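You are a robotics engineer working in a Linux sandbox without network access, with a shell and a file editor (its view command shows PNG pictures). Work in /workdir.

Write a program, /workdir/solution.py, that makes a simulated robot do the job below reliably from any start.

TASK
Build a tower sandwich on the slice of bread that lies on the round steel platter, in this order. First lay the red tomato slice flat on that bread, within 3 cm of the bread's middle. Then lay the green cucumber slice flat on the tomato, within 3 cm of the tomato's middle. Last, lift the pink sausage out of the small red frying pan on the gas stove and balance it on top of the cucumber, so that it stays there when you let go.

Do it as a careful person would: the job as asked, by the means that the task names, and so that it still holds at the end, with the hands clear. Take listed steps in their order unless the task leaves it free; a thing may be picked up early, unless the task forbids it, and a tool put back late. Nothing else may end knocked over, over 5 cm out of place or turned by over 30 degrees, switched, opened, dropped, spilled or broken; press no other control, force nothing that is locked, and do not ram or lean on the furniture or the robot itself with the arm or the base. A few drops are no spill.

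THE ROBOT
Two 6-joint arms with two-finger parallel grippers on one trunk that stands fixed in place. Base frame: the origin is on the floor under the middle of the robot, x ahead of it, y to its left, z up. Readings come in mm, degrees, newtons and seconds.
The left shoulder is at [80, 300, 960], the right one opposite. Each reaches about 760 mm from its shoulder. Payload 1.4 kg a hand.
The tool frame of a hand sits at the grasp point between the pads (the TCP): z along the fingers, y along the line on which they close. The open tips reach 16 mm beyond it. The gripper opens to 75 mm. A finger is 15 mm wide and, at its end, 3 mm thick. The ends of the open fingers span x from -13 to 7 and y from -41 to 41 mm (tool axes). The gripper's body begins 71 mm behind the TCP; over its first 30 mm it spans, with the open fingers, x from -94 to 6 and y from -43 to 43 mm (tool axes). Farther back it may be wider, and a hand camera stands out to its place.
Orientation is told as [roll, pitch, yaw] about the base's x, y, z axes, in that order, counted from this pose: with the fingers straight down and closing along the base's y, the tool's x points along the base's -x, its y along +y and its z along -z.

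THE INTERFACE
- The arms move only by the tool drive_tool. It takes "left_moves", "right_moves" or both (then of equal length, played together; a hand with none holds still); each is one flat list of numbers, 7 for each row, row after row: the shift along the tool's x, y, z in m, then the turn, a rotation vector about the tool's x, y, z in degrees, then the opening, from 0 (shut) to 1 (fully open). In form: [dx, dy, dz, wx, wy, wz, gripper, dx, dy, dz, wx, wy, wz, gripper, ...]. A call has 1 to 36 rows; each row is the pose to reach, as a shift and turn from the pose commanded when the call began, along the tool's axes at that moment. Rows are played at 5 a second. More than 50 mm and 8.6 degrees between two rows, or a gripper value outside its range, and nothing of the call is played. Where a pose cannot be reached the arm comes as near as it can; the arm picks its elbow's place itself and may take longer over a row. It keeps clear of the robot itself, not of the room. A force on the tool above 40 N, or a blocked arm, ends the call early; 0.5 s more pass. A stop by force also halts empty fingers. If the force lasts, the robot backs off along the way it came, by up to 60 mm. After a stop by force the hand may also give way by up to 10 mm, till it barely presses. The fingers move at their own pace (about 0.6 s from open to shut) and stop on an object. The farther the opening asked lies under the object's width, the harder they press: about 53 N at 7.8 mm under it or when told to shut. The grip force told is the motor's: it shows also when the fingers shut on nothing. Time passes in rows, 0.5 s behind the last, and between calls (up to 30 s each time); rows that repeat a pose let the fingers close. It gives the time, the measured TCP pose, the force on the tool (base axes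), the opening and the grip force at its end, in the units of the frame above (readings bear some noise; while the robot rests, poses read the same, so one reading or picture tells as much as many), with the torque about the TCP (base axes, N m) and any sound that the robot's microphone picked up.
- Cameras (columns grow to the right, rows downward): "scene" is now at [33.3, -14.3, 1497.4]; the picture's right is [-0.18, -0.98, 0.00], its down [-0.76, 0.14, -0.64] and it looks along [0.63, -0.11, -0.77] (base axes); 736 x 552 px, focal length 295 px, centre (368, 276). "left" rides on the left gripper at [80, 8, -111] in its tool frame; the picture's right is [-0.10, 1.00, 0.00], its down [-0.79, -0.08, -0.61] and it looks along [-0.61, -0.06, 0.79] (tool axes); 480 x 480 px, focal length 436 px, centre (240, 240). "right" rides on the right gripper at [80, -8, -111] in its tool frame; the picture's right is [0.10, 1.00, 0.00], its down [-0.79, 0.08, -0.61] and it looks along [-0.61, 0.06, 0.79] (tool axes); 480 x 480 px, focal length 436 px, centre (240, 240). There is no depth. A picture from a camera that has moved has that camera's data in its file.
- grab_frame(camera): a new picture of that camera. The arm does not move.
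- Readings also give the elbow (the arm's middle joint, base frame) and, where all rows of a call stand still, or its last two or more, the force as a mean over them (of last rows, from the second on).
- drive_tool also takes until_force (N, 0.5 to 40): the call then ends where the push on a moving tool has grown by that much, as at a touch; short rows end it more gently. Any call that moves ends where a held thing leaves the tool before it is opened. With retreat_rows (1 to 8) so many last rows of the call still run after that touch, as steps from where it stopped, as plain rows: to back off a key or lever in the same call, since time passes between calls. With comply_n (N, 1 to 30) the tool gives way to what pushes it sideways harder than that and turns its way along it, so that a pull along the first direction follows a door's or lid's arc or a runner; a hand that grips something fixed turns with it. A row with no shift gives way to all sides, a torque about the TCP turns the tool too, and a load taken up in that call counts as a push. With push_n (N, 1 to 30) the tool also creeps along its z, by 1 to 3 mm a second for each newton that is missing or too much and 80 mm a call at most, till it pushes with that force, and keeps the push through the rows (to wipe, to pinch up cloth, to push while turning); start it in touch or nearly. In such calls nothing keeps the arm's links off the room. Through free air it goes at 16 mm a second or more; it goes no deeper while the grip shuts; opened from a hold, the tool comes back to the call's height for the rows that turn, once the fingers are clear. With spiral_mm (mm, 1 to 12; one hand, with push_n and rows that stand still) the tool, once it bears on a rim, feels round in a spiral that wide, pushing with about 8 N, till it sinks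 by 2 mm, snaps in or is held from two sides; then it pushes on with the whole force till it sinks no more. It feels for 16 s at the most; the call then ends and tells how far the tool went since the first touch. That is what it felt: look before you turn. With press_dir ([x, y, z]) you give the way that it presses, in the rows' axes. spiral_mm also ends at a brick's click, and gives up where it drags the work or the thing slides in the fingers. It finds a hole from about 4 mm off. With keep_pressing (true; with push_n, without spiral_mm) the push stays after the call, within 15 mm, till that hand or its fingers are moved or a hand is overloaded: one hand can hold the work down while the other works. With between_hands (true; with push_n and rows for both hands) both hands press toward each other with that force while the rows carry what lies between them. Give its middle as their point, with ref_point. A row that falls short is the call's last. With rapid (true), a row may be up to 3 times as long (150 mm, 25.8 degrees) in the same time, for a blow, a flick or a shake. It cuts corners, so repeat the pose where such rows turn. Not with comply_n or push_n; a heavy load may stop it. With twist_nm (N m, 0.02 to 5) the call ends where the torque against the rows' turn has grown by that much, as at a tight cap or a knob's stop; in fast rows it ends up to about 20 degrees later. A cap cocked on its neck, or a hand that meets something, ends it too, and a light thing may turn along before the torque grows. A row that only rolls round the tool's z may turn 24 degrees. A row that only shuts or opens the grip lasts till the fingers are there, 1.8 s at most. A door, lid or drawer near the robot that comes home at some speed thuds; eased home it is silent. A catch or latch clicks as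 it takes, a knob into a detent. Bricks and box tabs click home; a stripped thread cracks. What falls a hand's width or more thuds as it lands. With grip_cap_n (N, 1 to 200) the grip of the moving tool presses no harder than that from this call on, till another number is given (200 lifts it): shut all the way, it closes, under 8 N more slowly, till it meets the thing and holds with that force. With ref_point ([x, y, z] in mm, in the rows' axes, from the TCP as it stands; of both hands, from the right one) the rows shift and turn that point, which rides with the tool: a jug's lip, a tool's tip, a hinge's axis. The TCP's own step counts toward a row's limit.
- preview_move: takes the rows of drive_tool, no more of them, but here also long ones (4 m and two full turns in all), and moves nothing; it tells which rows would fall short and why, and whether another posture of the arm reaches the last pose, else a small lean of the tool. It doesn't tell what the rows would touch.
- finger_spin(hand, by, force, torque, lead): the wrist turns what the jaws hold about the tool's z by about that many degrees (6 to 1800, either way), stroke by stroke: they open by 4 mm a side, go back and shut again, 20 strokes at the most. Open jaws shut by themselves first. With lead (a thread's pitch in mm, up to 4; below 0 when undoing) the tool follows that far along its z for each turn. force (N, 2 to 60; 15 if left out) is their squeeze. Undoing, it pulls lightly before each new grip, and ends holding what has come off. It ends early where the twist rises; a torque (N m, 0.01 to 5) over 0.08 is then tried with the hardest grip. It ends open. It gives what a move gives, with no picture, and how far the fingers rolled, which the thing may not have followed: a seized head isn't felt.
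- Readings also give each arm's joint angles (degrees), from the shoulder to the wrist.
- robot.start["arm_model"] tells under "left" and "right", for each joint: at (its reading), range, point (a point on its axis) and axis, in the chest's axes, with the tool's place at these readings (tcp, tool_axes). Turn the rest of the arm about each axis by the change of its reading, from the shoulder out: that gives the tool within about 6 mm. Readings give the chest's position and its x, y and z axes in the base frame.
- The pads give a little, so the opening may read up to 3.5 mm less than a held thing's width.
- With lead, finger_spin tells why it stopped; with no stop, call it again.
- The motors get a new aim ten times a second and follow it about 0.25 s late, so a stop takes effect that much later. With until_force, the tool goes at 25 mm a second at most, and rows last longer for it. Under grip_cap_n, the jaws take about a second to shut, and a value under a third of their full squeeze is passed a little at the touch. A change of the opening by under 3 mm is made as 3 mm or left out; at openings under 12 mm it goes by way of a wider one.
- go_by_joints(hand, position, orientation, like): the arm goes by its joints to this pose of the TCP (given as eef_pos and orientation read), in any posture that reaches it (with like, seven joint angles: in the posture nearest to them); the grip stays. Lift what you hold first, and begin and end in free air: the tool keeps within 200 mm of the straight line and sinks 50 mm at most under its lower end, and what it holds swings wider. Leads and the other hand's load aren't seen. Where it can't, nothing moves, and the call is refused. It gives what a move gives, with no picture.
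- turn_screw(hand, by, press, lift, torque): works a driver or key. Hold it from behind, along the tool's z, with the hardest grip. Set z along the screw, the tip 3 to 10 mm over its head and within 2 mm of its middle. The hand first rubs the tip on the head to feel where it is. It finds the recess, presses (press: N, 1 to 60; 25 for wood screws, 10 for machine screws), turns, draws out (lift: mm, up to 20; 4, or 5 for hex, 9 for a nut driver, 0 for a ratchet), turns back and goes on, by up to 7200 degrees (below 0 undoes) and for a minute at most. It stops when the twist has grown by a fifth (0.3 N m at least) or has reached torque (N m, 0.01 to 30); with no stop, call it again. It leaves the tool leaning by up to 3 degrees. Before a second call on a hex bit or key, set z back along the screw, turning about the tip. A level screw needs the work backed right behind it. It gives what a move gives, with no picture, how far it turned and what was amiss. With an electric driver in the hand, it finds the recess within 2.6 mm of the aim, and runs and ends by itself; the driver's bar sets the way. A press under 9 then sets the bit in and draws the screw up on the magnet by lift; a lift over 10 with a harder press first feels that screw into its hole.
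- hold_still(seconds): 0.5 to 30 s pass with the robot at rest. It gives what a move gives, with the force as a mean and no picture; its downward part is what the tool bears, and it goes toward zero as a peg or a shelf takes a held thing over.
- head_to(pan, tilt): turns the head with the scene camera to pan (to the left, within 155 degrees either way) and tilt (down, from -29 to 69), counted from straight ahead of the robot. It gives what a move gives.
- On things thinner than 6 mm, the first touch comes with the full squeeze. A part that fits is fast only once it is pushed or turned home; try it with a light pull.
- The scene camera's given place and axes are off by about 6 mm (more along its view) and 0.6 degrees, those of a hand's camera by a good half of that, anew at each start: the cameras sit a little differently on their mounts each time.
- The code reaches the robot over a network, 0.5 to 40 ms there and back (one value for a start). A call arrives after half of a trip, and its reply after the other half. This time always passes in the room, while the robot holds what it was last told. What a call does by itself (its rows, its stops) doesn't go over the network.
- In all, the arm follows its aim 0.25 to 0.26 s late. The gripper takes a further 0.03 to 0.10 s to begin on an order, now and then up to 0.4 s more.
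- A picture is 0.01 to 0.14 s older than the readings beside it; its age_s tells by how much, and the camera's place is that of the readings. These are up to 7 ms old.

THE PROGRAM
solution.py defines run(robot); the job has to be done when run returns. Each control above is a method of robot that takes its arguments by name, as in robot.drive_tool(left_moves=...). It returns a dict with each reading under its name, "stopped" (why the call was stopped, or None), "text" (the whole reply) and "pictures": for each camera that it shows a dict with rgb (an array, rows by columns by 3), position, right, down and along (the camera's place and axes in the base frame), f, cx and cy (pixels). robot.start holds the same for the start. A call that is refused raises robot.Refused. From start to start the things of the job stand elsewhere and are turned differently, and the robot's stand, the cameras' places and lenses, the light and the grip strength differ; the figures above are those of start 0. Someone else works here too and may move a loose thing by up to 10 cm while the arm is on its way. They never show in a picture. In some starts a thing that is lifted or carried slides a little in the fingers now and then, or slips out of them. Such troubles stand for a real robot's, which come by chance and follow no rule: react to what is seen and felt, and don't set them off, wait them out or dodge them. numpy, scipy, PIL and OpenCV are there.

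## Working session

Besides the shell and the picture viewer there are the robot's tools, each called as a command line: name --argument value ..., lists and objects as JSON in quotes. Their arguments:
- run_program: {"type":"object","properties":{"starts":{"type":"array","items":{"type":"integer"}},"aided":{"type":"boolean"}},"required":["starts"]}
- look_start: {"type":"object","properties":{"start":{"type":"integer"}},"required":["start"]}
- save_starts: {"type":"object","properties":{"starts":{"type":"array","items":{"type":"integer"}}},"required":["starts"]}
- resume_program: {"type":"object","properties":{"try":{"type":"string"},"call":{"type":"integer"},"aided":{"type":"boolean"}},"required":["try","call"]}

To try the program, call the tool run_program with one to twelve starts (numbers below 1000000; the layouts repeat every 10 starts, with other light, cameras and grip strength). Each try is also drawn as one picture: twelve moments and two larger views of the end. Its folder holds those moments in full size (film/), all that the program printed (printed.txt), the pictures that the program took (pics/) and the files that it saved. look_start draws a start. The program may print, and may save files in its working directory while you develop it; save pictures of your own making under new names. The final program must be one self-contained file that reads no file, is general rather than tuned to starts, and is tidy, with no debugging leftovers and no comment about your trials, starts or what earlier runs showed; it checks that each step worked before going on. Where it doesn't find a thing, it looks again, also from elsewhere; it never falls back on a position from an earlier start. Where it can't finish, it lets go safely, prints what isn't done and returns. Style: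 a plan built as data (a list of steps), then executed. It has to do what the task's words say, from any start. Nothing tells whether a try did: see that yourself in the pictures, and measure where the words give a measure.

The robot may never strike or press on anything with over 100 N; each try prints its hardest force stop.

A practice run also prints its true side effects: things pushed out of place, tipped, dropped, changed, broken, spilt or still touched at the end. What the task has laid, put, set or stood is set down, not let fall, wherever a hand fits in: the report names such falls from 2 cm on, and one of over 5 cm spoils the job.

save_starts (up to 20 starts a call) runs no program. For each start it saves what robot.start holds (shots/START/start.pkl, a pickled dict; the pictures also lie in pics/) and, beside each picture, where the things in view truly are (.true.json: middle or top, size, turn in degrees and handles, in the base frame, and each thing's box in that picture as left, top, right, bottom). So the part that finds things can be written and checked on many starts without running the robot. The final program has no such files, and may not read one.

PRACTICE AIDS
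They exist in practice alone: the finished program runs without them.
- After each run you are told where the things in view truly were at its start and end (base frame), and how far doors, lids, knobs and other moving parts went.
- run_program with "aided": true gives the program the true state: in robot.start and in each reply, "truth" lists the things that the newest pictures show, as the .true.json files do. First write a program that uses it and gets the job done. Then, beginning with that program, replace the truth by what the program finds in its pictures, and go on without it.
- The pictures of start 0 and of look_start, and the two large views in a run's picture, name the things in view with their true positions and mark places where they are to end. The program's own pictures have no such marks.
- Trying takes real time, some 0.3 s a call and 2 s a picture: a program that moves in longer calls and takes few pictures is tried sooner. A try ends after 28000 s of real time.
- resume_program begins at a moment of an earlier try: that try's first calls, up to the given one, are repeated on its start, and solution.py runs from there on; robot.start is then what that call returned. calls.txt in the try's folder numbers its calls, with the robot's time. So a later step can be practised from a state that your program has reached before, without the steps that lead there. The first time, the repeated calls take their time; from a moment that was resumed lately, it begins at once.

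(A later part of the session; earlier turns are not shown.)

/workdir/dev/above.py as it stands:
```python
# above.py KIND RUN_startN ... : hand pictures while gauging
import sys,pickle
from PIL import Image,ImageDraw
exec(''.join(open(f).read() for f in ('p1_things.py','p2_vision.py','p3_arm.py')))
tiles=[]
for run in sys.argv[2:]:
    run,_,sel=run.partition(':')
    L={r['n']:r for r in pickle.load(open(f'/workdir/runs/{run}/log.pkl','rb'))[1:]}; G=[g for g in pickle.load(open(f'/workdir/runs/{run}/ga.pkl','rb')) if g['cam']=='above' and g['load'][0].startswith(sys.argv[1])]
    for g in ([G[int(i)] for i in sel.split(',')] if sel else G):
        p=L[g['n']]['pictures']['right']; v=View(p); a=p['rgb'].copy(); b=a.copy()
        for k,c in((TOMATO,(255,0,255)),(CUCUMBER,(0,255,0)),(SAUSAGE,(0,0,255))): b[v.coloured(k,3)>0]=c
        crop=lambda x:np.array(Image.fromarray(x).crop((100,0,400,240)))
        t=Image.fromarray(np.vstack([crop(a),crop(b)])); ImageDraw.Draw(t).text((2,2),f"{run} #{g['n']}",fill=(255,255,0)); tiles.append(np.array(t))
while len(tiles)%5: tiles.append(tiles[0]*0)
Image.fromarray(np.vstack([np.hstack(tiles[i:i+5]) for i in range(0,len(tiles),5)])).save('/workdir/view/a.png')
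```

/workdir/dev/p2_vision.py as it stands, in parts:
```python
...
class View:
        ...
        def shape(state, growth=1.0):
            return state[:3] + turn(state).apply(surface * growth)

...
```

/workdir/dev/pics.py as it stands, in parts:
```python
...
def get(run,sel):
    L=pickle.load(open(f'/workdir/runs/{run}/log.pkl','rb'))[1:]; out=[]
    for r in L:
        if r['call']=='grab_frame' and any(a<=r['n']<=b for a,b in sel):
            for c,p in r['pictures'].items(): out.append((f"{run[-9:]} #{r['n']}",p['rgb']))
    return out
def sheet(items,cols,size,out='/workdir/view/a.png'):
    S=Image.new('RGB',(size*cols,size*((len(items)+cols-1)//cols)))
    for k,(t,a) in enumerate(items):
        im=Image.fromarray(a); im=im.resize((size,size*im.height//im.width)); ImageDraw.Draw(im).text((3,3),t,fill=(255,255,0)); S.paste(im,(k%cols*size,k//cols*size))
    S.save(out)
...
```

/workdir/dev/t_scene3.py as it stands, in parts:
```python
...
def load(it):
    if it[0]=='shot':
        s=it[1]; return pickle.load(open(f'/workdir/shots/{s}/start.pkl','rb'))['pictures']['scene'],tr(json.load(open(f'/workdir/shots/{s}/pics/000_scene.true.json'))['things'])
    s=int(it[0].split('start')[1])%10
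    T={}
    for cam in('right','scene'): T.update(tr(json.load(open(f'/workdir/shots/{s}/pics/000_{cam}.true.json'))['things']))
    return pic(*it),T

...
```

```bash
cd /workdir/dev; cat p4_kitchen.py; cat harness.py; sed -n '/^# *-* *harness/,$p' ../solution.py | head -5; tail -60 ../solution.py
```

```text
# ---------------------------------------------------------------- the room to move in

@dataclass
class Obstacle:
    """All that lies within `radius` of a level line, or of a ring round it, between two heights.

    Its place may be off by `doubt`, which counts for less the nearer the hand has to go.
    """
    start: np.ndarray
    end: np.ndarray
    top: float
    radius: float = 0.0
    ring: float = 0.0
    bottom: float = 0.0
    doubt: float = 0.0

    def distance(self, points):
        line, offset = (self.end - self.start)[:2], points[..., :2] - self.start[:2]
        along = np.clip(offset @ line / max(line @ line, 1), 0, 1)
        beside = np.abs(np.linalg.norm(offset - along[..., None] * line, axis=-1) - self.ring) - self.radius
        above = np.maximum(points[..., 2] - self.top, self.bottom - points[..., 2])
        gap = np.hypot(beside.clip(0), above.clip(0)) + np.maximum(beside, above).clip(max=0)
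        return gap - np.clip(0.6 * gap, 0, self.doubt)


def outline_of(seen):
    kind = seen.kind
    half = (kind.core[0] - kind.core[1]) * heading(seen.yaw)
    return Obstacle(seen.middle - half, seen.middle + half, seen.top, kind.radius + 1.2 * kind.core[1])


class Kitchen:
    """What has been seen where, and how much room it leaves the arm."""

    def __init__(self, base):
        self.base = base
        self.things = {}
        self.misses, self.vacated = [], []
        self.platter = self.pan = self.stove = self.lookout = None
        self.handle_yaw, self.pan_doubt = 180.0, 0.0

    def in_pan(self, place):
        return self.pan is not None and apart(place, self.pan) < PAN_RADIUS

    def on_stove(self, place):
        return self.stove is not None and place[0] > self.stove[0] - 138 and -330 < place[1] - self.stove[1] < 150

    def on_platter(self, place):
        return self.platter is not None and apart(place, self.platter) < PLATTER_RADIUS

    def lies_near(self, kind, place, radius):
        """Whether a part of the thing is known to lie within `radius` of this place."""
        return kind in self.things and outline_of(self.things[kind]).distance(place * [1, 1, 0]) < radius

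    def free_spot(self):
        """The roomiest of the places on the board that a thing has been taken from."""
        if not self.vacated:
            raise Trouble("no free spot is known")
        return max(self.vacated, key=lambda spot: min(apart(spot, seen.middle) for seen in self.things.values()))

    def note(self, view, seen):
        """Takes the hand camera's sighting of a known thing; a small correction holds for its neighbours, too."""
        last = self.things[seen.kind].middle
        shift = (seen.middle - last) * [1, 1, 0]
        correction = shift * (np.linalg.norm(shift) < 45)
        if seen.kind is BREAD:
            self.platter = self.platter + shift
        elif self.in_pan(last):
            near, rim = self.pan + correction, seen.foot + PAN_RIM - PAN_FLOOR
            pan, contrast = view.find_rim(near, rim, PAN_RADIUS, 24)
            pan = pan if contrast > 0.2 else np.append(near[:2], rim)
            # The fingertips' height is off by about half as much as that of a view from farther back.
            excess = UP * (seen.foot - PAN_FLOOR) / 2
            self.pan, self.pan_doubt, seen = pan - excess, 0.0, replace(seen, middle=seen.middle - excess)
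        elif not self.on_platter(last):
            if self.pan_doubt:
                self.pan = self.pan + correction
            if JUG in self.things:
                self.things[JUG].middle += correction
        self.things[seen.kind] = seen

    def candidates(self, view, kind, foot, height_slack, **options):
        """Sightings before the arm, or near where the thing was; those that came to nothing come last."""
        place, within = (self.things[kind].middle, 140) if kind in self.things else (self.base + [380, 0, 0], 480)
        guess = np.append(place[:2], foot + kind.height / 2)
        found = view.find(kind, guess, (np.inf, height_slack), within, **options)
        return sorted((seen for seen in found if seen.middle[0] > self.base[0] + 90), key=lambda seen: -seen.merit
                      + 0.25 * sum(kind is missed.kind and apart(seen.middle, missed.middle) < 25
                                   for missed in self.misses))

    def recognise(self, view, kind, height_slack):
        """Finds a thing anywhere in the view, and notes the platter or pan that it lies on."""
        if kind is BREAD:
            for seen in self.candidates(view, kind, BREAD_TOP - kind.height, height_slack,
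                                        cover=lying_on(kind), least=0.75):
                platter, contrast = view.find_rim(seen.middle, PLATTER_RIM, PLATTER_RADIUS, 40)
                if contrast > 0.12:
                    self.platter = platter
                    return seen
            return None
        if kind is SAUSAGE:
            for seen in self.candidates(view, kind, PAN_FLOOR, height_slack):
                pan, contrast = view.find_rim(seen.middle, PAN_RIM, PAN_RADIUS, 64)
                handle_yaw, redness = view.find_handle(pan)
                if contrast > 0.15 and redness > 0.6:
                    self.pan, self.handle_yaw, self.pan_doubt = pan, handle_yaw, DISTANT_VIEW_DOUBT
                    self.stove = pan if self.stove is None else self.stove
                    return seen
            if self.pan is None:
                return None
        for seen in self.candidates(view, kind, BOARD_TOP - 7, height_slack, cover=lying_on(kind), least=0.3):
            if kind is JUG:
                return seen
            seen = self.settled(view, seen)
            if seen.match >= (0.5 if self.on_platter(seen.middle) else 0.7):
                return seen
        return None

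    def settled(self, view, seen):
        """Slides a sighting along its line of sight onto the first raised support that this meets."""
        for foot, holds in ((PAN_FLOOR, self.in_pan), (STOVE_TOP, self.on_stove), (BREAD_TOP, self.on_platter)):
            slid = view.at_height(seen, foot + seen.kind.height / 2)
            if holds(slid.middle):
                return slid
        return seen

    def obstacles(self, ignoring):
        """The arms' own feet, the watching hand, the kitchenware, and the food but for `ignoring`."""
        platter, pan, found = self.platter, self.pan, []
        for foot in (self.base, self.base * [1, -1, 1]):
            found += [Obstacle(foot, foot, 1010, 70), Obstacle(foot + [0, -60, 0], foot + [0, 60, 0], 865, 112)]
        if self.lookout is not None:
            tip, wrist = on_hand(self.lookout, np.array([[0, 0, 0], [0, 0, -260]]))
            found.append(Obstacle(tip, wrist, np.inf, 60, bottom=tip[2] - 35))
        if platter is not None:
            found.append(Obstacle(platter, platter, PLATTER_RIM, ring=PLATTER_RADIUS))
        if pan is not None:
            found.append(Obstacle(pan, pan, pan[2], 3, ring=PAN_RADIUS - 3))
            for start, rise in ((PAN_RADIUS + 10, 4), (PAN_RADIUS + 55, 13), (PAN_RADIUS + 80, 21)):
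                ends = pan + np.outer([start, HANDLE_END], heading(self.handle_yaw))
                found.append(Obstacle(*ends, pan[2] + rise, 12, bottom=pan[2] - 20, doubt=self.pan_doubt))
            for start, end, top in (((-138, 150), (-138, -330), STOVE_TOP), ((-123, 154), (-123, 700), GRILL_TOP),
                                    ((-123, 154), (200, 154), GRILL_TOP), ((-50, 165), (-50, 700), BACK_ROW_TOP),
                                    ((-123, -330), (-123, -800), BACK_ROW_TOP)):
                found.append(Obstacle(self.stove[:2] + start, self.stove[:2] + end, top))
            found.append(Obstacle(self.stove + [20, 0, 0], self.stove + [20, -200, 0], STOVE_TOP, 145))
        for kind, seen in self.things.items():
            if kind is JUG:
                found.append(Obstacle(seen.middle, seen.middle, JUG_TOP, JUG_RADIUS))
            elif kind not in ignoring:
                found.append(outline_of(seen))
        return found

    def clearance(self, poses, balls, ignoring=(), floor=WORKTOP):
        """The least room round these tool-frame balls at each pose."""
        points = on_hand(poses, balls[:, :3])
        gaps = [obstacle.distance(points) for obstacle in self.obstacles(ignoring)] + [points[..., 2] - floor]
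        return (np.min(gaps, axis=0) - balls[:, 3]).min(axis=-1)

    def sight_room(self, cameras, seen):
        """By how much the lines from each camera to the ends of the thing miss the kitchenware."""
        ends = seen.middle + np.outer([-1, 1], seen.kind.half_length * heading(seen.yaw))
        lines = np.linspace(ends, cameras[:, None], 50)[2:]
        return np.min([obstacle.distance(lines) for obstacle in self.obstacles(FOOD)], axis=(0, 1, 3))




# ======== development harness
import pickle, traceback
np.set_printoptions(suppress=True, precision=1, linewidth=200)
_run = run
import collections
LOG = []; TRUTH = collections.defaultdict(lambda: np.full(3, np.nan)); DBG = open('debug.txt', 'w')
def dbg(*a): print(*a, file=DBG, flush=True)
NAMES = {'slice of tomato': TOMATO, 'slice of cucumber': CUCUMBER, 'sausage': SAUSAGE, 'slice of bread': BREAD}
class Spy:
    def __init__(s, r): s.r = r; s.start = r.start; s.Refused = r.Refused; s.n = 0
    def __getattr__(s, name):
        def call(**kw):
            out = getattr(s.r, name)(**kw); s.n += 1
            for t in out.get('truth') or []:
                if t['name'] in NAMES and not ('bread' in t['name'] and (t['centre'][2] > 900 or t['centre'][1] > 200)):
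                    TRUTH[NAMES[t['name']]] = np.array(t['centre'])
            LOG.append(dict(out, call=name, n=s.n))
            if name == 'grab_frame': dbg(f'#{s.n} pic', kw['camera'])
            if name == 'drive_tool':
                s.last = out
                if out['stopped'] or 'reach' in out['text'] or 'short' in out['text'] or 'other arm' in out['text'] or 'sound' in out['text']: dbg(f'#{s.n} !!', out['stopped'], [l for l in out['text'].split('\n') if 'reach' in l or 'short' in l or 'other arm' in l or 'sound' in l])
            return out
        return call
def _wrap(cls, name, show):
    f = getattr(cls, name)
    def g(self, *a, **k):
        try: out = f(self, *a, **k)
        except Trouble as e: dbg(name, 'TROUBLE', e); raise
        show(self, out, *a, **k); return out
    setattr(cls, name, g)
def _seen(s): return None if s is None else f'{s.middle} y{s.yaw:.0f} m{s.match:.2f} err{s.middle - TRUTH[s.kind] if s.kind in TRUTH else ""}'
_wrap(Arm, 'drive', lambda s, o, *a, **k: s.side == 'right' and dbg(f'  #{s.robot.n} t{s.robot.last["t"]:.0f} at', s.pose, 'lag', (s.pose - s.aim)[:3], 'w', s.width, 'F', s.robot.last['right_ft_force'], s.robot.last['right_gripper_force']))
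_wrap(Kitchen, 'recognise', lambda s, o, v, kind, *a: dbg('recognise', kind.name, _seen(o)))
_wrap(Cook, 'sight', lambda s, o, v, kind, *a: dbg('sight', kind.name, _seen(o)))
_wrap(Planner, 'grip', lambda s, o, *a, **k: dbg('GRIP', o))
_wrap(Planner, 'viewpoint', lambda s, o, *a: dbg('VIEW', o))
_wrap(Planner, 'path', lambda s, o, *a: dbg('PATH', len(o), 'zmax', max(p[2] for p in o).round()))
def _gauge(s, o, cam, hand, held, base):
    B = np.array([heading(hand[3]), heading(hand[3] + 90), UP]); rest = {TOMATO: 10.5, CUCUMBER: 7, SAUSAGE: 13.5}[held.kind]
    true = hand[:3] + TRUTH[base.kind] + UP * rest - TRUTH[held.kind]
    dbg('GAUGE', held.kind.name[:3], cam, f'gap{hand[2] - true[2]:.0f} m{held.match:.1f}/{base.match:.1f}', 'this', B @ (s.readings[cam][0] - true), 'all', B @ (s.position() - true))
_wrap(Gauge, 'note', _gauge)
_wrap(Arm, 'pinch', lambda s, o, k: dbg('PINCH', k.name[:3], o, s.width, s.squeeze, 'moved', TRUTH[k] - LASTDOWN.get(k, 0)))
LASTDOWN = {}; GA = []
def _ga(cam):
    def f(s, o, gauge, *a, **k):
        GA.append(dict(cam=cam, n=s.robot.n, load=(s.load.kind.name, s.load.grip, s.load.middle), pose=s.arm.pose, width=s.arm.width, left=s.left_arm.pose, things={k.name: v.middle.copy() for k, v in s.things.items()}, truth={k.name: v for k, v in TRUTH.items()}, gauge=id(gauge), guess=gauge.readings['guess'][0]))
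        pickle.dump(GA, open('ga.pkl', 'wb'))
    return f
_wrap(Cook, 'gauge_from_side', _ga('side')); _wrap(Cook, 'gauge_from_above', _ga('above'))
_wrap(Kitchen, 'note', lambda s, o, v, seen: s.in_pan(seen.middle) and dbg('PAN', s.pan - seen.middle))
def _down(s, o, p, *a, **k):
    LASTDOWN.update(TRUTH)
    dbg('DOWN', s.pose, 'off', (s.pose - p)[:3], f'press {o*1:.1f} tip {lowest_tip(s.pose, s.width):.1f}', {k.name[:3]: v.tolist() for k, v in TRUTH.items() if apart(v, s.pose) < 70})
_wrap(Arm, 'descend', _down)
_wrap(Cook, 'inspect', lambda s, o, st, *a: dbg('INSPECT', st.thing.name, o, {k.name[:3]: v.tolist() for k, v in TRUTH.items() if apart(v, TRUTH.get(BREAD, v)) < 130}))
_offset = offset
def offset(view, upper, lower):
    o = _offset(view, upper, lower); dbg('OFFSET', upper.kind.name[:3], f'{np.hypot(*o[:2]):.0f} true {apart(TRUTH[upper.kind], TRUTH[lower.kind]):.0f} dz {TRUTH[upper.kind][2] - TRUTH[lower.kind][2]:.0f} m {upper.match:.1f} {lower.match:.1f}'); return o
def run(robot):
    spy = Spy(robot)
    if robot.start['t'] > 1:
        init = Kitchen.__init__
        def seeded(s, base):
            init(s, base); s.pan = s.stove = np.array([728., -328, 930]); s.handle_yaw = 174.; s.vacated.append(np.array([420., -220, 814]))
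        Kitchen.__init__ = seeded
    try: _run(spy)
    except Exception: traceback.print_exc(); dbg(traceback.format_exc())
    pickle.dump([robot.start] + LOG, open('log.pkl', 'wb'))
_wrap(Arm, 'drive', lambda s, o, *a, **k: s.side == 'right' and dbg(f'  #{s.robot.n} t{s.robot.last["t"]:.0f} at', s.pose, 'lag', (s.pose - s.aim)[:3], 'w', s.width, 'F', s.robot.last['right_ft_force'], s.robot.last['right_gripper_force']))
_wrap(Kitchen, 'recognise', lambda s, o, v, kind, *a: dbg('recognise', kind.name, _seen(o)))
_wrap(Cook, 'sight', lambda s, o, v, kind, *a: dbg('sight', kind.name, _seen(o)))
_wrap(Planner, 'grip', lambda s, o, *a, **k: dbg('GRIP', o))
_wrap(Planner, 'viewpoint', lambda s, o, *a: dbg('VIEW', o))
_wrap(Planner, 'path', lambda s, o, *a: dbg('PATH', len(o), 'zmax', max(p[2] for p in o).round()))
def _gauge(s, o, cam, hand, held, base):
    B = np.array([heading(hand[3]), heading(hand[3] + 90), UP]); rest = {TOMATO: 10.5, CUCUMBER: 7, SAUSAGE: 13.5}[held.kind]
    true = hand[:3] + TRUTH[base.kind] + UP * rest - TRUTH[held.kind]
    dbg('GAUGE', held.kind.name[:3], cam, f'gap{hand[2] - true[2]:.0f} m{held.match:.1f}/{base.match:.1f}', 'this', B @ (s.readings[cam][0] - true), 'all', B @ (s.position() - true))
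_wrap(Gauge, 'note', _gauge)
_wrap(Arm, 'pinch', lambda s, o, k: dbg('PINCH', k.name[:3], o, s.width, s.squeeze, 'moved', TRUTH[k] - LASTDOWN.get(k, 0)))
LASTDOWN = {}; GA = []
def _ga(cam):
    def f(s, o, gauge, *a, **k):
        GA.append(dict(cam=cam, n=s.robot.n, load=(s.load.kind.name, s.load.grip, s.load.middle), pose=s.arm.pose, width=s.arm.width, left=s.left_arm.pose, things={k.name: v.middle.copy() for k, v in s.things.items()}, truth={k.name: v for k, v in TRUTH.items()}, gauge=id(gauge), guess=gauge.readings['guess'][0]))
        pickle.dump(GA, open('ga.pkl', 'wb'))
    return f
_wrap(Cook, 'gauge_from_side', _ga('side')); _wrap(Cook, 'gauge_from_above', _ga('above'))
_wrap(Kitchen, 'note', lambda s, o, v, seen: s.in_pan(seen.middle) and dbg('PAN', s.pan - seen.middle))
def _down(s, o, p, *a, **k):
    LASTDOWN.update(TRUTH)
    dbg('DOWN', s.pose, 'off', (s.pose - p)[:3], f'press {o*1:.1f} tip {lowest_tip(s.pose, s.width):.1f}', {k.name[:3]: v.tolist() for k, v in TRUTH.items() if apart(v, s.pose) < 70})
_wrap(Arm, 'descend', _down)
_wrap(Cook, 'inspect', lambda s, o, st, *a: dbg('INSPECT', st.thing.name, o, {k.name[:3]: v.tolist() for k, v in TRUTH.items() if apart(v, TRUTH.get(BREAD, v)) < 130}))
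_offset = offset
def offset(view, upper, lower):
    o = _offset(view, upper, lower); dbg('OFFSET', upper.kind.name[:3], f'{np.hypot(*o[:2]):.0f} true {apart(TRUTH[upper.kind], TRUTH[lower.kind]):.0f} dz {TRUTH[upper.kind][2] - TRUTH[lower.kind][2]:.0f} m {upper.match:.1f} {lower.match:.1f}'); return o
def run(robot):
    spy = Spy(robot)
    if robot.start['t'] > 1:
        init = Kitchen.__init__
        def seeded(s, base):
            init(s, base); s.pan = s.stove = np.array([728., -328, 930]); s.handle_yaw = 174.; s.vacated.append(np.array([420., -220, 814]))
        Kitchen.__init__ = seeded
    try: _run(spy)
    except Exception: traceback.print_exc(); dbg(traceback.format_exc())
    pickle.dump([robot.start] + LOG, open('log.pkl', 'wb'))

DEEP = [0.]
_grip = Planner.grip
def _dgrip(s, *a, **k):
    p = _grip(s, *a, **k); return shifted(p, DEEP[0] * heading(p[3]))
Planner.grip = _dgrip
def _run(robot):
    cook = Cook(robot); cook.left_arm.swing(cook.PARKED_LEFT)
    for step in PLAN[:2]:
        k = step.thing
        for d in (4, 8, 12, -4, -8):
            DEEP[0] = d; cook.failed_grips.clear(); ok = True; i0 = len(LOG)
            try:
                if k not in cook.things or d == 4: cook.survey(step)
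                cook.pick_up(k, cook.top_of(BREAD)); z = TRUTH[k].copy(); w = cook.arm.width, cook.arm.squeeze
                cook.put_aside()
            except Trouble as e:
                ok = False; w = str(e)[-25:]; cook.let_go()
                if k not in cook.things: continue
            D = open('debug.txt').read().split('\n'); l = [x for x in D if x.startswith('PINCH')][-1]; g = np.array([float(x) for x in [x for x in D if x.startswith('GRIP')][-1][6:-1].split()])
            mv = np.array([float(x) for x in l[l.index('[') + 1:-1].split()])
            print(k.name[:3], 'deep', d, f'tilt {g[4]:.0f} moved {mv @ heading(g[3]):.0f}', ok, w)
```

```bash
cd /workdir/dev; cat pin2.py; ls /workdir/runs/048_start531; for s in 531 534 537; do echo == $s; cat /workdir/runs/048_start$s/printed.txt; done; python3 pin2.py 048 cuc | cut -c1-220
```

```text
import glob,re,sys
for d in sorted(glob.glob('/workdir/runs/0[34]*')):
    if d.split('/')[-1]<sys.argv[1]: continue
    try: L=open(d+'/debug.txt').read().split('\n'); T={int(l.split()[0]):float(l.split()[1]) for l in open(d+'/calls.txt') if l.split()[0].isdigit()}
    except Exception: continue
    def wf(l):
        m=re.match(r'  #(\d+) t\d+ .* w ([\d.]+) F .*\] ([-\d.]+)$',l)
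        return m and f"{m[2]}/{m[3]}"+('*' if T[int(m[1])]-T[int(m[1])-1]>1.6 else '')
    for i,l in enumerate(L):
        if l.startswith('PINCH '+sys.argv[2]):
            b=[wf(x) for x in L[max(0,i-8):i] if wf(x)][-3:]; a=[wf(x) for x in L[i:i+12] if wf(x)][:3]
            print(d[-12:].replace('start',''),' '.join(b),'|',' '.join(x.strip('*') for x in a))
calls.txt
debug.txt
film
film.png
log.pkl
pics
printed.txt
solution.py
== 531
tom deep 4 tilt 30 moved 1 True (53.5, 0.8)
tom deep 8 tilt 30 moved 1 True (53.8, 1.3)
tom deep 12 tilt 30 moved -1 True (53.8, 1.1)
tom deep -4 tilt 30 moved 1 True (53.0, 1.5)
tom deep -8 tilt 33 moved 10 False close on the tomato slice
cuc deep 4 tilt 12 moved -0 True (39.0, 5.9)
cuc deep 8 tilt 12 moved -1 True (39.0, 5.4)
cuc deep 12 tilt 12 moved -0 True (36.8, 0.6)
cuc deep -4 tilt 12 moved 1 True (36.8, 0.9)
cuc deep -8 tilt 12 moved -1 True (37.0, 0.8)
== 534
tom deep 4 tilt 18 moved -0 True (53.7, 1.1)
tom deep 8 tilt 18 moved -0 True (53.7, 0.6)
tom deep 12 tilt 18 moved -0 True (54.0, 0.6)
tom deep -4 tilt 18 moved 1 True (53.1, 0.9)
tom deep -8 tilt 18 moved -0 True (52.2, 1.7)
cuc deep 4 tilt 18 moved 0 True (39.0, 5.1)
cuc deep 8 tilt 18 moved 0 True (39.0, 6.0)
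cuc deep 12 tilt 18 moved -2 True (36.9, 7.6)
cuc deep -4 tilt 18 moved 0 True (39.0, 6.1)
cuc deep -8 tilt 18 moved 0 True (33.9, 10.1)
== 537
tom deep 4 tilt 12 moved -0 True (54.0, 1.5)
tom deep 8 tilt 12 moved 2 True (54.3, 0.9)
tom deep 12 tilt 12 moved -0 True (52.8, 1.0)
tom deep -4 tilt 12 moved 0 True (52.4, 1.3)
tom deep -8 tilt 12 moved 1 True (52.4, 1.3)
cuc deep 4 tilt 9 moved -1 True (39.9, 2.6)
cuc deep 8 tilt 9 moved -0 True (33.8, 8.7)
cuc deep -4 tilt 9 moved -1 True (36.1, 6.1)
cuc deep -8 tilt 9 moved -1 True (35.7, 6.0)
048_511 39.9/2.9 39.9/2.9 39.9/3.1 | 39.9/2.6 39.9/3.0 39.9/2.5
048_511 39.1/6.5 39.1/6.5 39.1/6.0 | 39.1/6.1 39.1/5.7 39.1/6.4
048_511 39.1/5.7 39.1/5.7 39.1/6.1 | 39.1/6.1 39.1/5.1 39.1/5.5
048_511 39.1/5.8 39.1/5.8 39.1/5.9 | 39.1/5.7 39.1/5.9 39.1/5.6
048_511 35.3/0.0 35.3/0.0 35.3/0.1 | 35.3/0.1 53.2/0.0 53.2/0.1
048_530 42.8/0.0 40.2/2.2 40.3/2.1 | 40.3/1.5 40.3/1.8 40.3/1.5
048_530 40.2/0.0 40.2/0.0 37.2/5.8 | 37.2/4.8 37.2/5.8 37.2/5.2
048_530 37.1/0.1 37.1/0.2 33.0/0.1 | 33.0/0.0 51.1/0.1 51.1/0.0
048_530 38.4/10.0 38.4/10.0 38.4/9.9 | 38.4/10.1 38.4/10.4 38.4/9.5
048_530 39.2/5.1 39.2/5.1 39.2/5.3 | 39.2/5.4 39.2/5.2 39.2/5.1
048_531 39.0/5.4 39.0/5.4 39.0/5.5 | 39.0/5.9 39.0/5.9 39.0/6.2
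048_531 43.0/0.0 39.2/6.1 39.2/6.2 | 39.0/5.4 39.0/5.6 39.0/6.0
048_531 39.5/0.1 39.5/0.1 36.8/0.9 | 36.8/0.6 36.8/1.1 36.8/0.9
048_531 39.5/0.1 39.5/0.2 36.8/0.7 | 36.8/0.9 36.8/0.9 36.8/1.3
048_531 39.8/0.4 37.0/0.1 37.0/0.6 | 37.0/0.0 37.0/0.2 37.0/0.8
048_532 38.2/9.4 38.2/9.4 38.2/9.8 | 38.2/10.5 38.2/9.8 38.2/10.0
048_532 39.0/5.6 39.0/5.6 39.0/6.1 | 39.0/5.8 39.0/6.3 39.0/5.9
048_532 42.9/0.0 40.0/1.2 40.0/1.9 | 40.0/0.2 40.0/0.9 40.0/1.1
048_532 42.9/0.1 40.3/2.1 40.3/2.5 | 40.3/1.9 40.3/2.0 40.3/2.4
048_532 38.7/5.0 38.7/5.0 38.7/5.4 | 39.0/5.7 39.0/5.3 39.0/5.0
048_534 43.2/0.0 39.3/5.9 39.0/6.0 | 39.0/5.1 39.0/5.8 39.0/5.9
048_534 43.2/0.1 39.0/6.0 39.0/5.9 | 39.0/6.0 39.0/6.5 39.0/6.3
048_534 40.2/0.1 40.2/0.0 36.9/8.1 | 36.9/7.6 36.9/7.3 36.9/7.8
048_534 39.0/6.4 39.0/6.4 39.0/6.1 | 39.0/6.1 39.0/6.2 39.0/6.2
048_534 37.2/0.2 37.2/0.2 37.2/0.7 | 36.9/0.5 36.9/0.3 36.9/0.1
048_537 39.9/2.7 39.9/2.7 39.9/3.1 | 39.9/2.6 39.9/2.5 39.9/2.5
048_537 36.5/0.0 33.8/7.9 33.8/7.9 | 33.8/8.7 33.8/9.0 33.8/8.6
048_537 39.5/0.1 39.5/0.0 36.9/0.8 | 36.9/0.0 36.9/0.0 36.9/0.1
048_537 39.5/0.1 36.1/5.6 36.1/5.6 | 36.1/6.1 36.1/5.3 36.1/5.8
048_537 40.3/0.3 35.7/5.8 35.7/5.8 | 35.7/6.0 35.7/5.4 35.7/5.1
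```

```bash
cd /workdir/runs; ls -d 048*; tail -3 048_start531/calls.txt | cut -c1-300; python3 - <<'P'
import pickle
for s in (531,534,537):
    L=pickle.load(open(f'/workdir/runs/048_start{s}/log.pkl','rb'))
    print(s, [ (l['n'], l['text'][-200:]) for l in L[1:] if 'sound' in l.get('text','').lower() or 'crack' in l.get('text','')][:6])
    t=[x for x in L[-1].get('truth',[]) if 'cuc' in x['name']]; print(t)
P
```

```text
048_start511
048_start530
048_start531
048_start532
048_start534
048_start537
398 423.7 s drive_tool
399 424.8 s drive_tool
400 426.5 s drive_tool
531 []
[{'name': 'slice of cucumber', 'centre': [413.0, -208.0, 817.0], 'size': [42.0, 42.0, 6.0], 'yaw': -179.0, 'tilt': 0, 'foot_top_z': [814.0, 820.0]}]
534 []
[{'name': 'slice of cucumber', 'centre': [401.0, -148.0, 817.0], 'size': [42.0, 42.0, 6.0], 'yaw': 179.0, 'tilt': 0, 'foot_top_z': [814.0, 820.0]}]
537 []
[{'name': 'slice of cucumber', 'centre': [378.0, -177.0, 817.0], 'size': [42.0, 42.0, 6.0], 'yaw': 172.0, 'tilt': 0, 'foot_top_z': [814.0, 820.0]}]
```

```bash
cd /workdir/runs; grep -n "PINCH cuc" 048_start531/debug.txt; awk '/PINCH cuc/{c++} c>=2 && c<3' 048_start531/debug.txt | cut -c1-190; grep -A8 "PINCH cuc" 048_start531/debug.txt | sed -n 21,30p | cut -c1-190
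```

```text
302:PINCH cuc True 39.0 5.5 moved [-1.  1.  0.]
351:PINCH cuc True 39.2 6.2 moved [-3.  2.  0.]
405:PINCH cuc True 36.8 0.9 moved [-2.  2.  0.]
452:PINCH cuc True 36.8 0.7 moved [-2.  3.  0.]
500:PINCH cuc True 37.0 0.6 moved [-3.  2.  0.]
PINCH cuc True 39.2 6.2 moved [-3.  2.  0.]
  #265 t285 at [ 408.9 -222.1  858.7   42.9   11.3    0.8] lag [-3.5  1.  -5.5] w 39.0 F [1.0, 0.5, -2.8] 5.4
PATH 4 zmax 863.0
  #266 t287 at [ 411.2 -222.2  865.4   42.8   12.9   -0.1] lag [-2.2 -0.3  2.4] w 39.0 F [-3.5, 0.3, -0.1] 5.6
  #267 t287 at [ 414.6 -220.9  848.3   42.8   11.9    0.4] lag [-4.2 -2.4  1.7] w 39.0 F [-3.9, -1.7, 0.4] 6.0
  #268 t288 at [ 415.8 -219.9  845.1   42.9   11.9    0.5] lag [-4.2 -2.7  1.5] w 39.0 F [-3.3, -1.2, 0.1] 5.4
  #269 t289 at [ 417.5 -218.9  842.3   43.    11.9    0.4] lag [-3.  -2.3  1.7] w 39.0 F [-4.0, -1.3, -0.1] 5.3
  #270 t290 at [ 421.2 -218.2  841.2   42.9   12.6    0.1] lag [ 1.3 -1.7  3.6] w 39.0 F [1.0, 0.3, 1.2] 6.0
  #271 t290 at [ 418.  -218.8  836.7   42.9   12.4    0.2] lag [ 0.8 -1.9  2.1] w 39.0 F [1.9, 0.6, 0.8] 5.1
  #272 t291 at [ 417.3 -218.7  834.4   42.9   12.5    0.1] lag [ 1.  -1.8  2.8] w 39.0 F [1.3, -0.5, 0.9] 6.2
  #273 t292 at [ 416.8 -218.7  833.    43.    12.6    0.1] lag [ 0.9 -1.8  2.9] w 39.0 F [0.2, -0.8, 1.0] 6.0
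DOWN [ 416.8 -218.7  833.    43.    12.6    0.1] off [0.2 0.1 0. ] press 0.0 tip 815.8 {'cuc': [416.0, -219.0, 821.0]}
  #274 t294 at [ 416.7 -218.8  832.9   42.9   12.6    0.2] lag [ 0.8 -1.9  2.8] w 46.0 F [0.3, 0.3, -0.1] 0.1
  #275 t295 at [ 416.7 -218.7  832.9   42.9   12.6    0.2] lag [ 0.8 -1.8  2.8] w 58.0 F [-0.6, -0.5, 0.8] 0.1
  #276 t296 at [ 409.4 -220.8  862.9   42.9   11.5    0.7] lag [-3.5 -0.8 -7.2] w 58.0 F [0.0, 0.5, -2.1] 0.1
  #277 t297 at [ 409.5 -220.7  864.1   43.    11.5    0.8] lag [-3.4 -0.7 -6. ] w 68.0 F [0.2, -0.4, -2.2] 0.0
VIEW [ 358.3 -235.1  910.7   12.3   15.     0. ]
PATH 9 zmax 911.0
  #278 t301 at [ 357.4 -232.2  911.3   12.8   15.4    0.1] lag [-0.9  2.9  0.6] w 68.0 F [-3.7, -1.1, -0.5] 0.0
#279 pic right
sight cucumber slice [ 410.7 -224.8  816.3] y1 m1.00 err[-5.3 -5.8 -0.7]
GRIP [ 409.7 -225.8  830.4   42.1   12.     0. ]
PATH 9 zmax 911.0
  #280 t304 at [ 414.8 -221.8  865.3   41.3   12.1   -0.2] lag [-0.7 -1.2  0.9] w 68.0 F [-2.4, -1.5, -0.8] 0.1
#281 pic right
sight cucumber slice [ 409.8 -222.5  821.3] y3 m1.00 err[-6.2 -3.5  4.3]
GRIP [ 408.8 -223.5  835.4   42.5   12.     0. ]
  #282 t305 at [ 416.3 -215.8  851.9   42.9   11.2    0.3] lag [-2.  -1.7  1.4] w 68.0 F [-5.8, -1.8, -0.5] 0.0
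  #283 t306 at [ 417.4 -215.6  851.    42.8   11.4    0.2] lag [-1.8 -1.8  3.5] w 68.0 F [-0.6, -0.3, 1.1] 0.0
  #284 t306 at [ 420.3 -214.6  848.4   42.9   11.8   -0.1] lag [ 1.  -0.9  3.9] w 68.0 F [-1.1, -1.1, 1.8] 0.1
  #285 t307 at [ 420.6 -215.2  845.7   42.9   12.1   -0.2] lag [ 2.9 -1.1  4.2] w 68.0 F [4.6, 0.6, 0.9] 0.1
  #286 t308 at [ 417.7 -215.1  841.7   42.9   11.9   -0.1] lag [ 1.7 -0.9  3.2] w 68.0 F [0.9, 0.0, 1.7] 0.1
  #287 t309 at [ 417.5 -215.7  840.    42.9   12.    -0.2] lag [ 1.5 -1.3  4.5] w 68.0 F [0.4, -0.1, 1.8] 0.1
  #288 t309 at [ 417.6 -215.7  837.8   42.8   12.1   -0.3] lag [ 1.6 -1.4  5.3] w 68.0 F [0.0, 0.1, 1.2] 0.1
  #289 t310 at [ 418.5 -215.5  834.1   42.9   12.1   -0.3] lag [ 2.5 -1.3  4.6] w 68.0 F [0.5, -0.3, 2.2] 0.1
  #290 t311 at [ 418.3 -215.1  831.9   43.    12.1   -0.2] lag [ 2.5 -0.9  5.4] w 68.0 F [-1.5, -1.0, 2.6] 0.1
  #291 t312 at [ 418.7 -215.3  829.4   42.9   12.2   -0.3] lag [ 3.  -1.1  5.9] w 68.0 F [1.0, -0.4, 2.9] 0.1
  #292 t312 at [ 418.7 -214.9  829.2   42.9   12.2   -0.3] lag [ 3.2 -0.6  8.7] w 68.0 F [0.0, 0.2, 4.5] 0.0
  #293 t313 at [ 418.7 -215.   829.1   42.9   12.2   -0.3] lag [ 3.4 -0.7 11.6] w 68.0 F [1.0, -0.5, 5.6] 0.1
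  #294 t314 at [ 418.7 -214.8  829.    42.9   12.2   -0.3] lag [ 3.7 -0.4 14.5] w 68.0 F [2.3, -0.7, 8.1] 0.0
  #295 t314 at [ 418.7 -214.9  829.4   42.9   12.2   -0.3] lag [ 3.6 -0.5  4.3] w 68.0 F [2.1, 0.0, 1.6] 0.0
DOWN [ 418.7 -214.9  829.4   42.9   12.2   -0.3] off [ 1.   0.5 -6. ] press 1.0 tip 812.1 {'cuc': [416.0, -219.0, 817.0]}
  #296 t315 at [ 418.7 -215.   829.3   42.9   12.2   -0.3] lag [ 3.6 -0.6  4.2] w 68.0 F [1.1, 0.0, 2.8] 0.1
  #297 t316 at [ 418.6 -214.6  829.3   43.1   12.5   -0.1] lag [ 3.5 -0.2  4.2] w 49.0 F [2.0, -0.2, 2.3] 0.1
  #298 t318 at [ 418.4 -214.   829.2   43.    12.4    0. ] lag [3.3 0.4 4.1] w 46.0 F [1.0, 0.4, 2.7] 0.1
  #299 t319 at [ 418.2 -214.1  829.2   43.    12.4    0. ] lag [3.1 0.3 4.1] w 43.0 F [1.0, -0.6, 2.5] 0.3
#300 !! stopped in row 3 (right hand): the held thing left the tool; the commanded pose is now the measured one []
drive TROUBLE stopped in row 3 (right hand): the held thing left the tool
  #301 t321 at [ 417.5 -213.5  829.1   43.1   12.4    0.2] lag [2.4 0.9 4. ] w 39.5 F [2.0, -0.2, 4.7] 0.1
  #302 t322 at [ 417.5 -213.6  829.2   43.1   12.4    0.2] lag [2.4 0.8 4.1] w 39.5 F [2.2, 0.1, 3.2] 0.1
  #303 t324 at [ 417.5 -213.6  829.2   43.1   12.4    0.2] lag [2.4 0.8 4.1] w 39.5 F [2.8, 1.1, 2.2] 0.0
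  #304 t325 at [ 417.5 -213.6  829.2   43.1   12.4    0.2] lag [2.4 0.8 4.1] w 39.5 F [1.5, -0.9, 3.4] 0.1
  #305 t326 at [ 417.5 -213.6  829.2   43.1   12.4    0.2] lag [2.4 0.8 4.1] w 39.5 F [2.0, 0.6, 3.6] 0.1
  #306 t327 at [ 418.  -213.6  829.1   43.1   12.5    0. ] lag [2.9 0.8 4. ] w 36.8 F [3.4, 0.5, 3.0] 0.9
PINCH cuc True 36.8 0.9 moved [-2.  2.  0.]
  #307 t329 at [ 409.6 -217.6  858.5   43.    11.3    0.7] lag [-2.5 -0.2 -6.6] w 36.8 F [-0.1, 0.2, -2.6] 0.6
PATH 4 zmax 863.0
  #308 t330 at [ 412.4 -216.5  863.6   43.1   12.6   -0.2] lag [-2.4  0.1  0.5] w 36.8 F [-4.4, -0.8, 0.0] 1.1
  #309 t331 at [ 417.4 -214.6  850.3   43.2   12.4    0. ] lag [-3.  -0.9  1.7] w 36.8 F [-7.2, -1.4, -0.4] 0.9
  #310 t332 at [ 418.3 -214.5  848.8   43.2   12.4    0. ] lag [-2.4 -1.4  3.2] w 36.8 F [-3.0, -1.1, 1.2] 0.6
  #311 t332 at [ 420.6 -213.6  845.4   43.2   12.7   -0.2] lag [ 0.1 -1.   2.8] w 36.8 F [0.0, -0.5, 1.5] 1.1
  #312 t333 at [ 421.1 -213.   843.7   43.2   12.9   -0.3] lag [ 2.1 -0.4  4.1] w 36.8 F [-0.1, -1.2, 1.6] 0.6
  #313 t334 at [ 418.6 -213.6  839.3   43.3   12.8   -0.2] lag [ 1.5 -0.7  2.7] w 36.8 F [2.2, 0.1, 1.3] 1.0
--
```

```bash
cd /workdir/dev; cat pics.py; ls ../runs/048_start531/pics | tail -24
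```

```text
# usage: pics.py run_dir out cols size n1 n2 ...   (call numbers as in debug.txt; a-b = range)
import sys,pickle,numpy as np
from PIL import Image,ImageDraw
def get(run,sel):
    L=pickle.load(open(f'/workdir/runs/{run}/log.pkl','rb'))[1:]; out=[]
    for r in L:
        if r['call']=='grab_frame' and any(a<=r['n']<=b for a,b in sel):
            for c,p in r['pictures'].items(): out.append((f"{run[-9:]} #{r['n']}",p['rgb']))
    return out
def sheet(items,cols,size,out='/workdir/view/a.png'):
    S=Image.new('RGB',(size*cols,size*((len(items)+cols-1)//cols)))
    for k,(t,a) in enumerate(items):
        im=Image.fromarray(a); im=im.resize((size,size*im.height//im.width)); ImageDraw.Draw(im).text((3,3),t,fill=(255,255,0)); S.paste(im,(k%cols*size,k//cols*size))
    S.save(out)
if __name__=='__main__':
    sel=[(int(x.split('-')[0]),int(x.split('-')[-1])) for x in sys.argv[4:]]
    sheet(get(sys.argv[1],sel),int(sys.argv[2]),int(sys.argv[3]))
194_right.json
194_right.png
231_scene.json
231_scene.png
234_right.json
234_right.png
236_right.json
236_right.png
275_right.json
275_right.png
277_right.json
277_right.png
315_right.json
315_right.png
317_right.json
317_right.png
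360_right.json
360_right.png
362_right.json
362_right.png
397_right.json
397_right.png
399_right.json
399_right.png
```

```bash
cd /workdir/dev; cat dent.py | head -30; python3 - <<'P'
import pics,numpy as np
from PIL import Image
items=[]
for run in ('048_start531','048_start534','048_start537'):
    it=pics.get(run,[(0,9999)])
    it=[x for x in it if x[1].shape[0]==480][-10:]
    it=it[1::2]
    for t,a in it:
        import cv2
        h=cv2.cvtColor(a,cv2.COLOR_RGB2HSV); m=((h[...,0]>30)&(h[...,0]<75)&(h[...,1]>60)).astype(np.uint8)
        n,l,st,c=cv2.connectedComponentsWithStats(m); k=1+st[1:,4].argmax(); x,y=c[k].astype(int)
        x=np.clip(x,80,400); y=np.clip(y,80,400)
        items.append((t,a[y-80:y+80,x-80:x+80]))
pics.sheet(items,5,300)
P
```

```text
# dent.py KIND RUN_startN... : the thing as seen at the first inspection after its release
import sys,pickle,re
from PIL import Image,ImageDraw
exec(''.join(open(f).read() for f in ('p1_things.py','p2_vision.py')))
T=[]
for run in sys.argv[2:]:
    L={r['n']:r for r in pickle.load(open(f'/workdir/runs/{run}/log.pkl','rb'))[1:]}; n=None
    for l in open(f'/workdir/runs/{run}/debug.txt'):
        m=re.match(r'#(\d+) pic right',l)
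        if m: n=int(m[1])
        if l.startswith('INSPECT '+sys.argv[1]): break
    p=L[n]['pictures']['right']; t=[t for t in L[n]['truth'] if sys.argv[1] in t['name']][0]; b=t.get('box'); 
    u,v=View(p).project(np.array(t['centre'])); im=Image.fromarray(p['rgb']).crop((int(u)-90,int(v)-90,int(u)+90,int(v)+90)).resize((270,270),Image.LANCZOS); ImageDraw.Draw(im).text((2,2),run,fill=(0,0,255)); T.append(np.array(im)); print(run,t.get('size'))
Image.fromarray(np.hstack(T)).save('/workdir/view/a.png')
```

View /workdir/view/a.png

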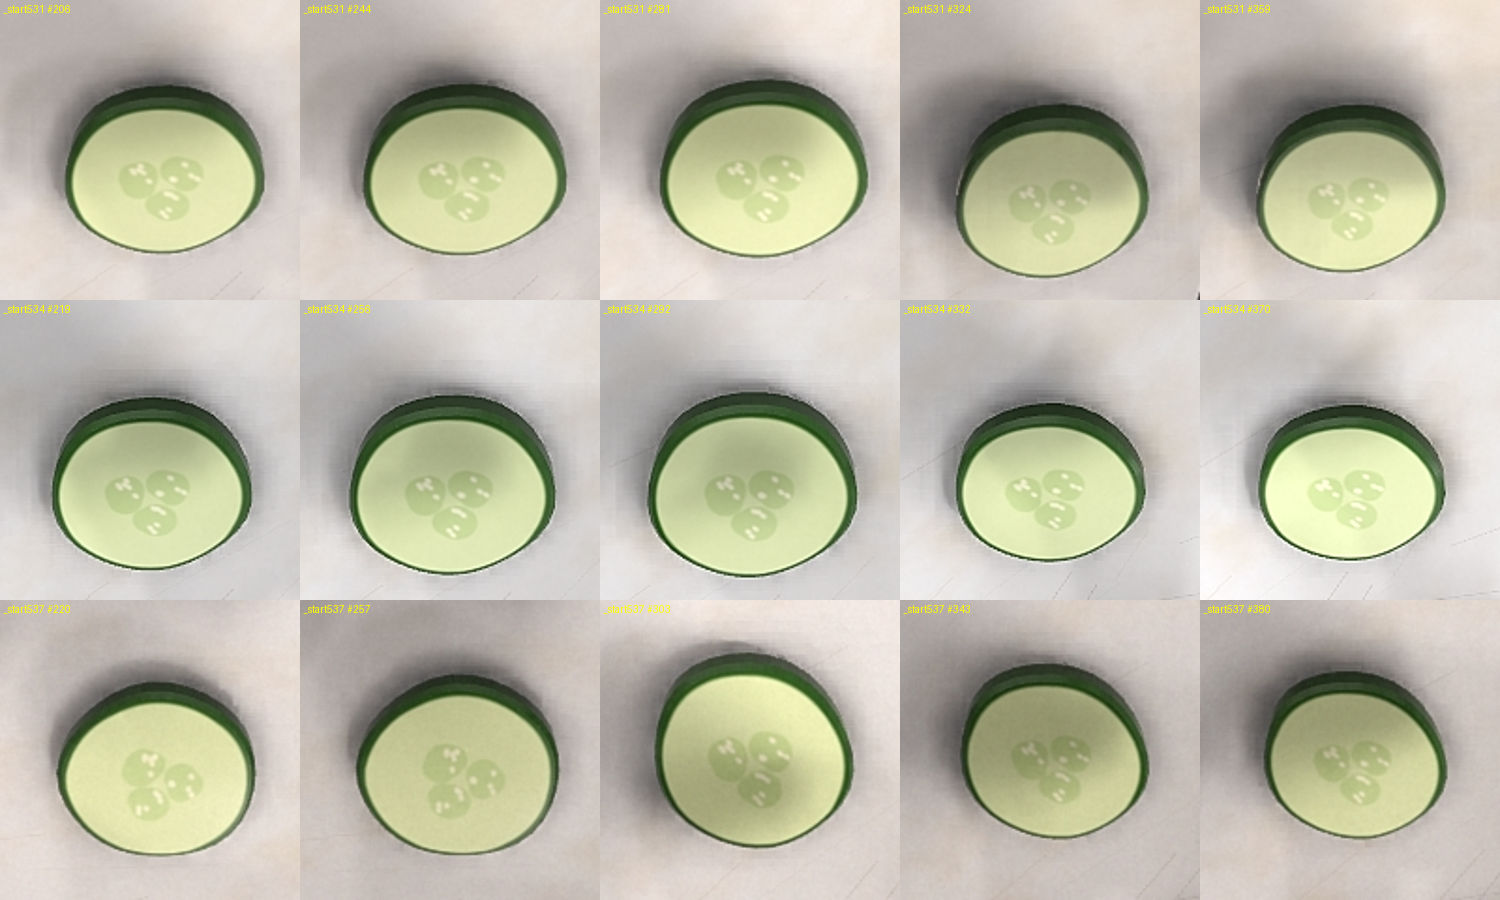

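```bash
cd /workdir/dev; grep -l grip_cap *.py old1/* old2/* ../runs/*/solution.py 2>/dev/null | sed 's/_start.*//' | sort | uniq -c; python3 pin2.py 039 cuc | grep -v ^048 | cut -c1-100
```

```text
      1 ../runs/006
      2 ../runs/007
      3 ../runs/008
      5 ../runs/009
      1 ../runs/010
      1 ../runs/011
      1 ../runs/012
      1 ../runs/013
      5 ../runs/014
      1 ../runs/018
      1 ../runs/019
      8 ../runs/020
      8 ../runs/021
     10 ../runs/022
      6 ../runs/023
      1 ../runs/025
      1 old1/p3_arm.py
039_407 46.7/0.5 42.8/0.2 40.2/3.7 | 40.2/2.8 40.2/3.1 40.2/2.8
039_410 46.4/0.1 43.5/0.0 40.0/3.0 | 40.0/3.3 40.0/3.5 40.0/3.5
039_411 45.9/0.0 43.0/0.5 39.0/6.1 | 39.0/5.6 39.0/6.0 39.0/5.5
039_412 46.4/0.1 43.3/0.2 39.1/6.3 | 39.1/5.6 39.1/6.1 39.1/5.5
039_413 46.0/0.1 42.9/0.0 39.0/6.8 | 39.0/6.6 39.0/6.9 39.0/6.8
039_416 46.4/0.0 43.2/0.0 39.1/5.1 | 39.1/6.0 39.1/5.5 39.1/5.2
039_417 46.1/0.1 43.0/0.1 39.3/5.3 | 39.3/5.3 39.3/6.1 39.3/5.9
039_418 46.1/0.0 43.1/0.0 38.9/6.4 | 38.9/5.9 38.9/6.3 38.9/6.0
039_419 46.2/0.1 43.4/0.0 39.2/6.0 | 39.2/6.3 39.2/6.2 39.2/6.1
039_424 46.1/0.0 43.2/0.0 39.1/6.0 | 39.1/6.4 39.1/6.4 39.1/6.3
039_425 46.2/0.4 43.5/0.0 39.1/6.1 | 39.1/6.0 39.1/5.8 39.1/5.8
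039_428 45.9/0.1 42.9/0.2 40.2/2.9 | 40.2/2.8 40.2/2.2 40.2/2.6
043_430 43.5/0.1 40.1/2.9 40.1/2.9 | 40.1/3.0 40.1/3.0 40.1/2.7
043_431 43.2/0.1 39.1/5.6 39.1/5.6 | 39.1/5.6 39.1/5.3 39.1/5.1
043_432 43.2/0.4 39.1/5.4 39.1/5.4 | 39.1/5.6 39.1/5.7 39.1/5.5
043_434 43.3/0.1 38.9/6.3 38.9/6.3 | 38.9/5.6 38.9/5.9 38.9/6.5
043_435 43.4/0.1 39.5/4.3 39.5/4.3 | 39.5/4.5 39.5/4.8 39.5/4.7
043_436 43.0/0.1 39.1/5.6 39.1/5.6 | 39.1/6.1 39.1/5.8 39.1/5.9
043_437 43.3/0.3 39.1/6.5 39.1/6.5 | 39.1/6.1 39.1/7.0 39.1/6.6
043_438 43.5/0.1 40.0/3.6 40.0/3.6 | 40.0/3.4 40.0/3.3 40.0/3.3
043_439 43.2/0.1 39.3/5.1 39.3/5.1 | 39.3/5.7 39.3/5.5 39.3/5.1
043_441 43.4/0.1 38.8/5.3 38.8/5.3 | 39.2/5.6 39.2/5.6 39.2/5.7
043_448 43.4/0.0 40.0/3.3 40.0/3.3 | 40.0/3.2 40.0/2.9 40.0/3.8
043_451 43.3/0.1 39.1/6.0 39.1/6.0 | 39.1/5.6 39.1/5.5 39.1/5.2
044_460 45.8/0.0 42.8/0.1 40.2/2.2 | 40.2/2.4 40.2/2.2 40.2/1.0
044_462 43.2/0.1 39.0/5.4 39.0/5.4 | 39.0/5.6 39.0/5.4 39.0/5.1
044_464 43.5/0.0 40.0/3.3 40.0/3.3 | 40.0/3.1 40.0/2.7 55.9/0.1
044_464 37.0/0.1 37.0/0.1 34.0/0.1 | 34.0/0.0 52.0/0.1 52.0/0.0
044_464 37.0/0.1 37.0/0.1 34.0/0.1 | 34.0/0.1 52.0/0.1 52.0/0.0
044_464 37.0/0.0 37.0/0.0 33.1/0.2 | 33.1/0.6 51.1/0.0 51.1/0.1
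044_464 46.0/0.1 43.2/0.2 38.6/5.1 | 38.6/4.9 38.6/5.4 38.6/4.2
044_466 43.2/0.2 39.1/5.7 39.1/5.7 | 39.1/5.8 39.1/6.2 55.9/0.0
044_466 46.0/0.1 43.0/0.0 40.2/1.7 | 40.2/1.3 40.2/1.6 40.2/1.7
044_468 43.4/0.0 39.3/5.8 39.3/5.8 | 39.3/5.8 39.3/5.6 39.3/6.2
044_468 46.8/0.7 42.8/0.7 40.5/2.9 | 40.3/1.8 40.3/1.8 40.3/2.1
044_469 42.9/0.0 38.9/6.3 38.9/6.3 | 38.9/6.7 38.9/6.9 38.9/6.4
045_473 43.1/0.0 39.2/6.0 39.2/6.0 | 39.2/5.9 39.2/5.9 56.0/0.1
045_473 36.7/0.0 36.7/0.1 33.6/0.0 | 33.6/0.0 51.5/0.0 51.8/0.0
045_473 46.5/0.2 43.4/0.0 40.0/3.1 | 40.0/2.8 40.0/2.8 40.0/3.0
045_475 46.8/0.1 42.9/0.2 40.3/3.1 | 40.3/2.8 40.3/2.6 40.3/2.4
045_475 46.3/0.2 41.6/0.7 38.2/9.8 | 38.2/9.7 38.2/9.1 38.2/9.2
045_478 46.2/0.1 43.4/0.1 39.0/5.1 | 39.0/5.5 39.0/5.4 39.0/5.6
046_481 43.4/0.1 39.2/6.1 39.2/6.1 | 39.2/5.4 39.2/5.5 39.2/5.0
046_483 43.3/0.1 38.5/10.3 38.5/10.3 | 38.5/11.1 38.5/10.9 56.2/0.1
046_483 42.5/0.5 40.0/3.4 40.0/3.4 | 40.0/3.6 40.0/3.2 40.0/2.8
046_486 43.1/0.0 39.1/6.3 39.1/6.3 | 39.1/6.0 39.1/5.7 39.1/5.8
046_488 43.1/0.0 38.4/10.4 38.4/10.4 | 38.4/9.6 38.4/9.2 38.4/10.3
046_492 46.4/0.1 43.3/0.1 39.1/5.6 | 39.1/5.6 39.1/5.6 39.1/5.7
046_497 42.9/0.1 39.2/5.4 39.2/5.4 | 39.2/5.8 39.2/5.7 39.2/6.2
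047_481 43.0/0.2 39.2/5.9 39.2/5.7 | 39.2/5.4 39.2/5.2 39.2/5.6
047_497 39.2/6.4 39.2/6.4 39.2/6.1 | 39.2/5.9 39.2/5.6 39.2/6.0
047_501 39.0/5.3 39.0/5.3 39.0/5.5 | 39.0/5.3 39.0/5.5 39.0/5.7
047_505 42.7/0.1 40.3/3.0 40.3/3.0 | 40.3/2.7 40.3/2.8 40.3/3.2
047_510 43.2/0.0 39.1/5.6 39.1/5.5 | 39.1/5.8 39.1/5.9 39.1/5.2
047_511 39.9/2.8 39.9/2.8 39.9/2.7 | 39.9/2.6 39.9/2.4 39.9/2.5
047_514 38.9/6.9 38.9/6.9 38.9/6.9 | 38.9/6.2 38.9/6.9 38.9/6.5
047_521 43.9/1.3 40.1/2.3 40.1/2.4 | 40.1/2.0 40.1/2.2 40.1/2.8
```

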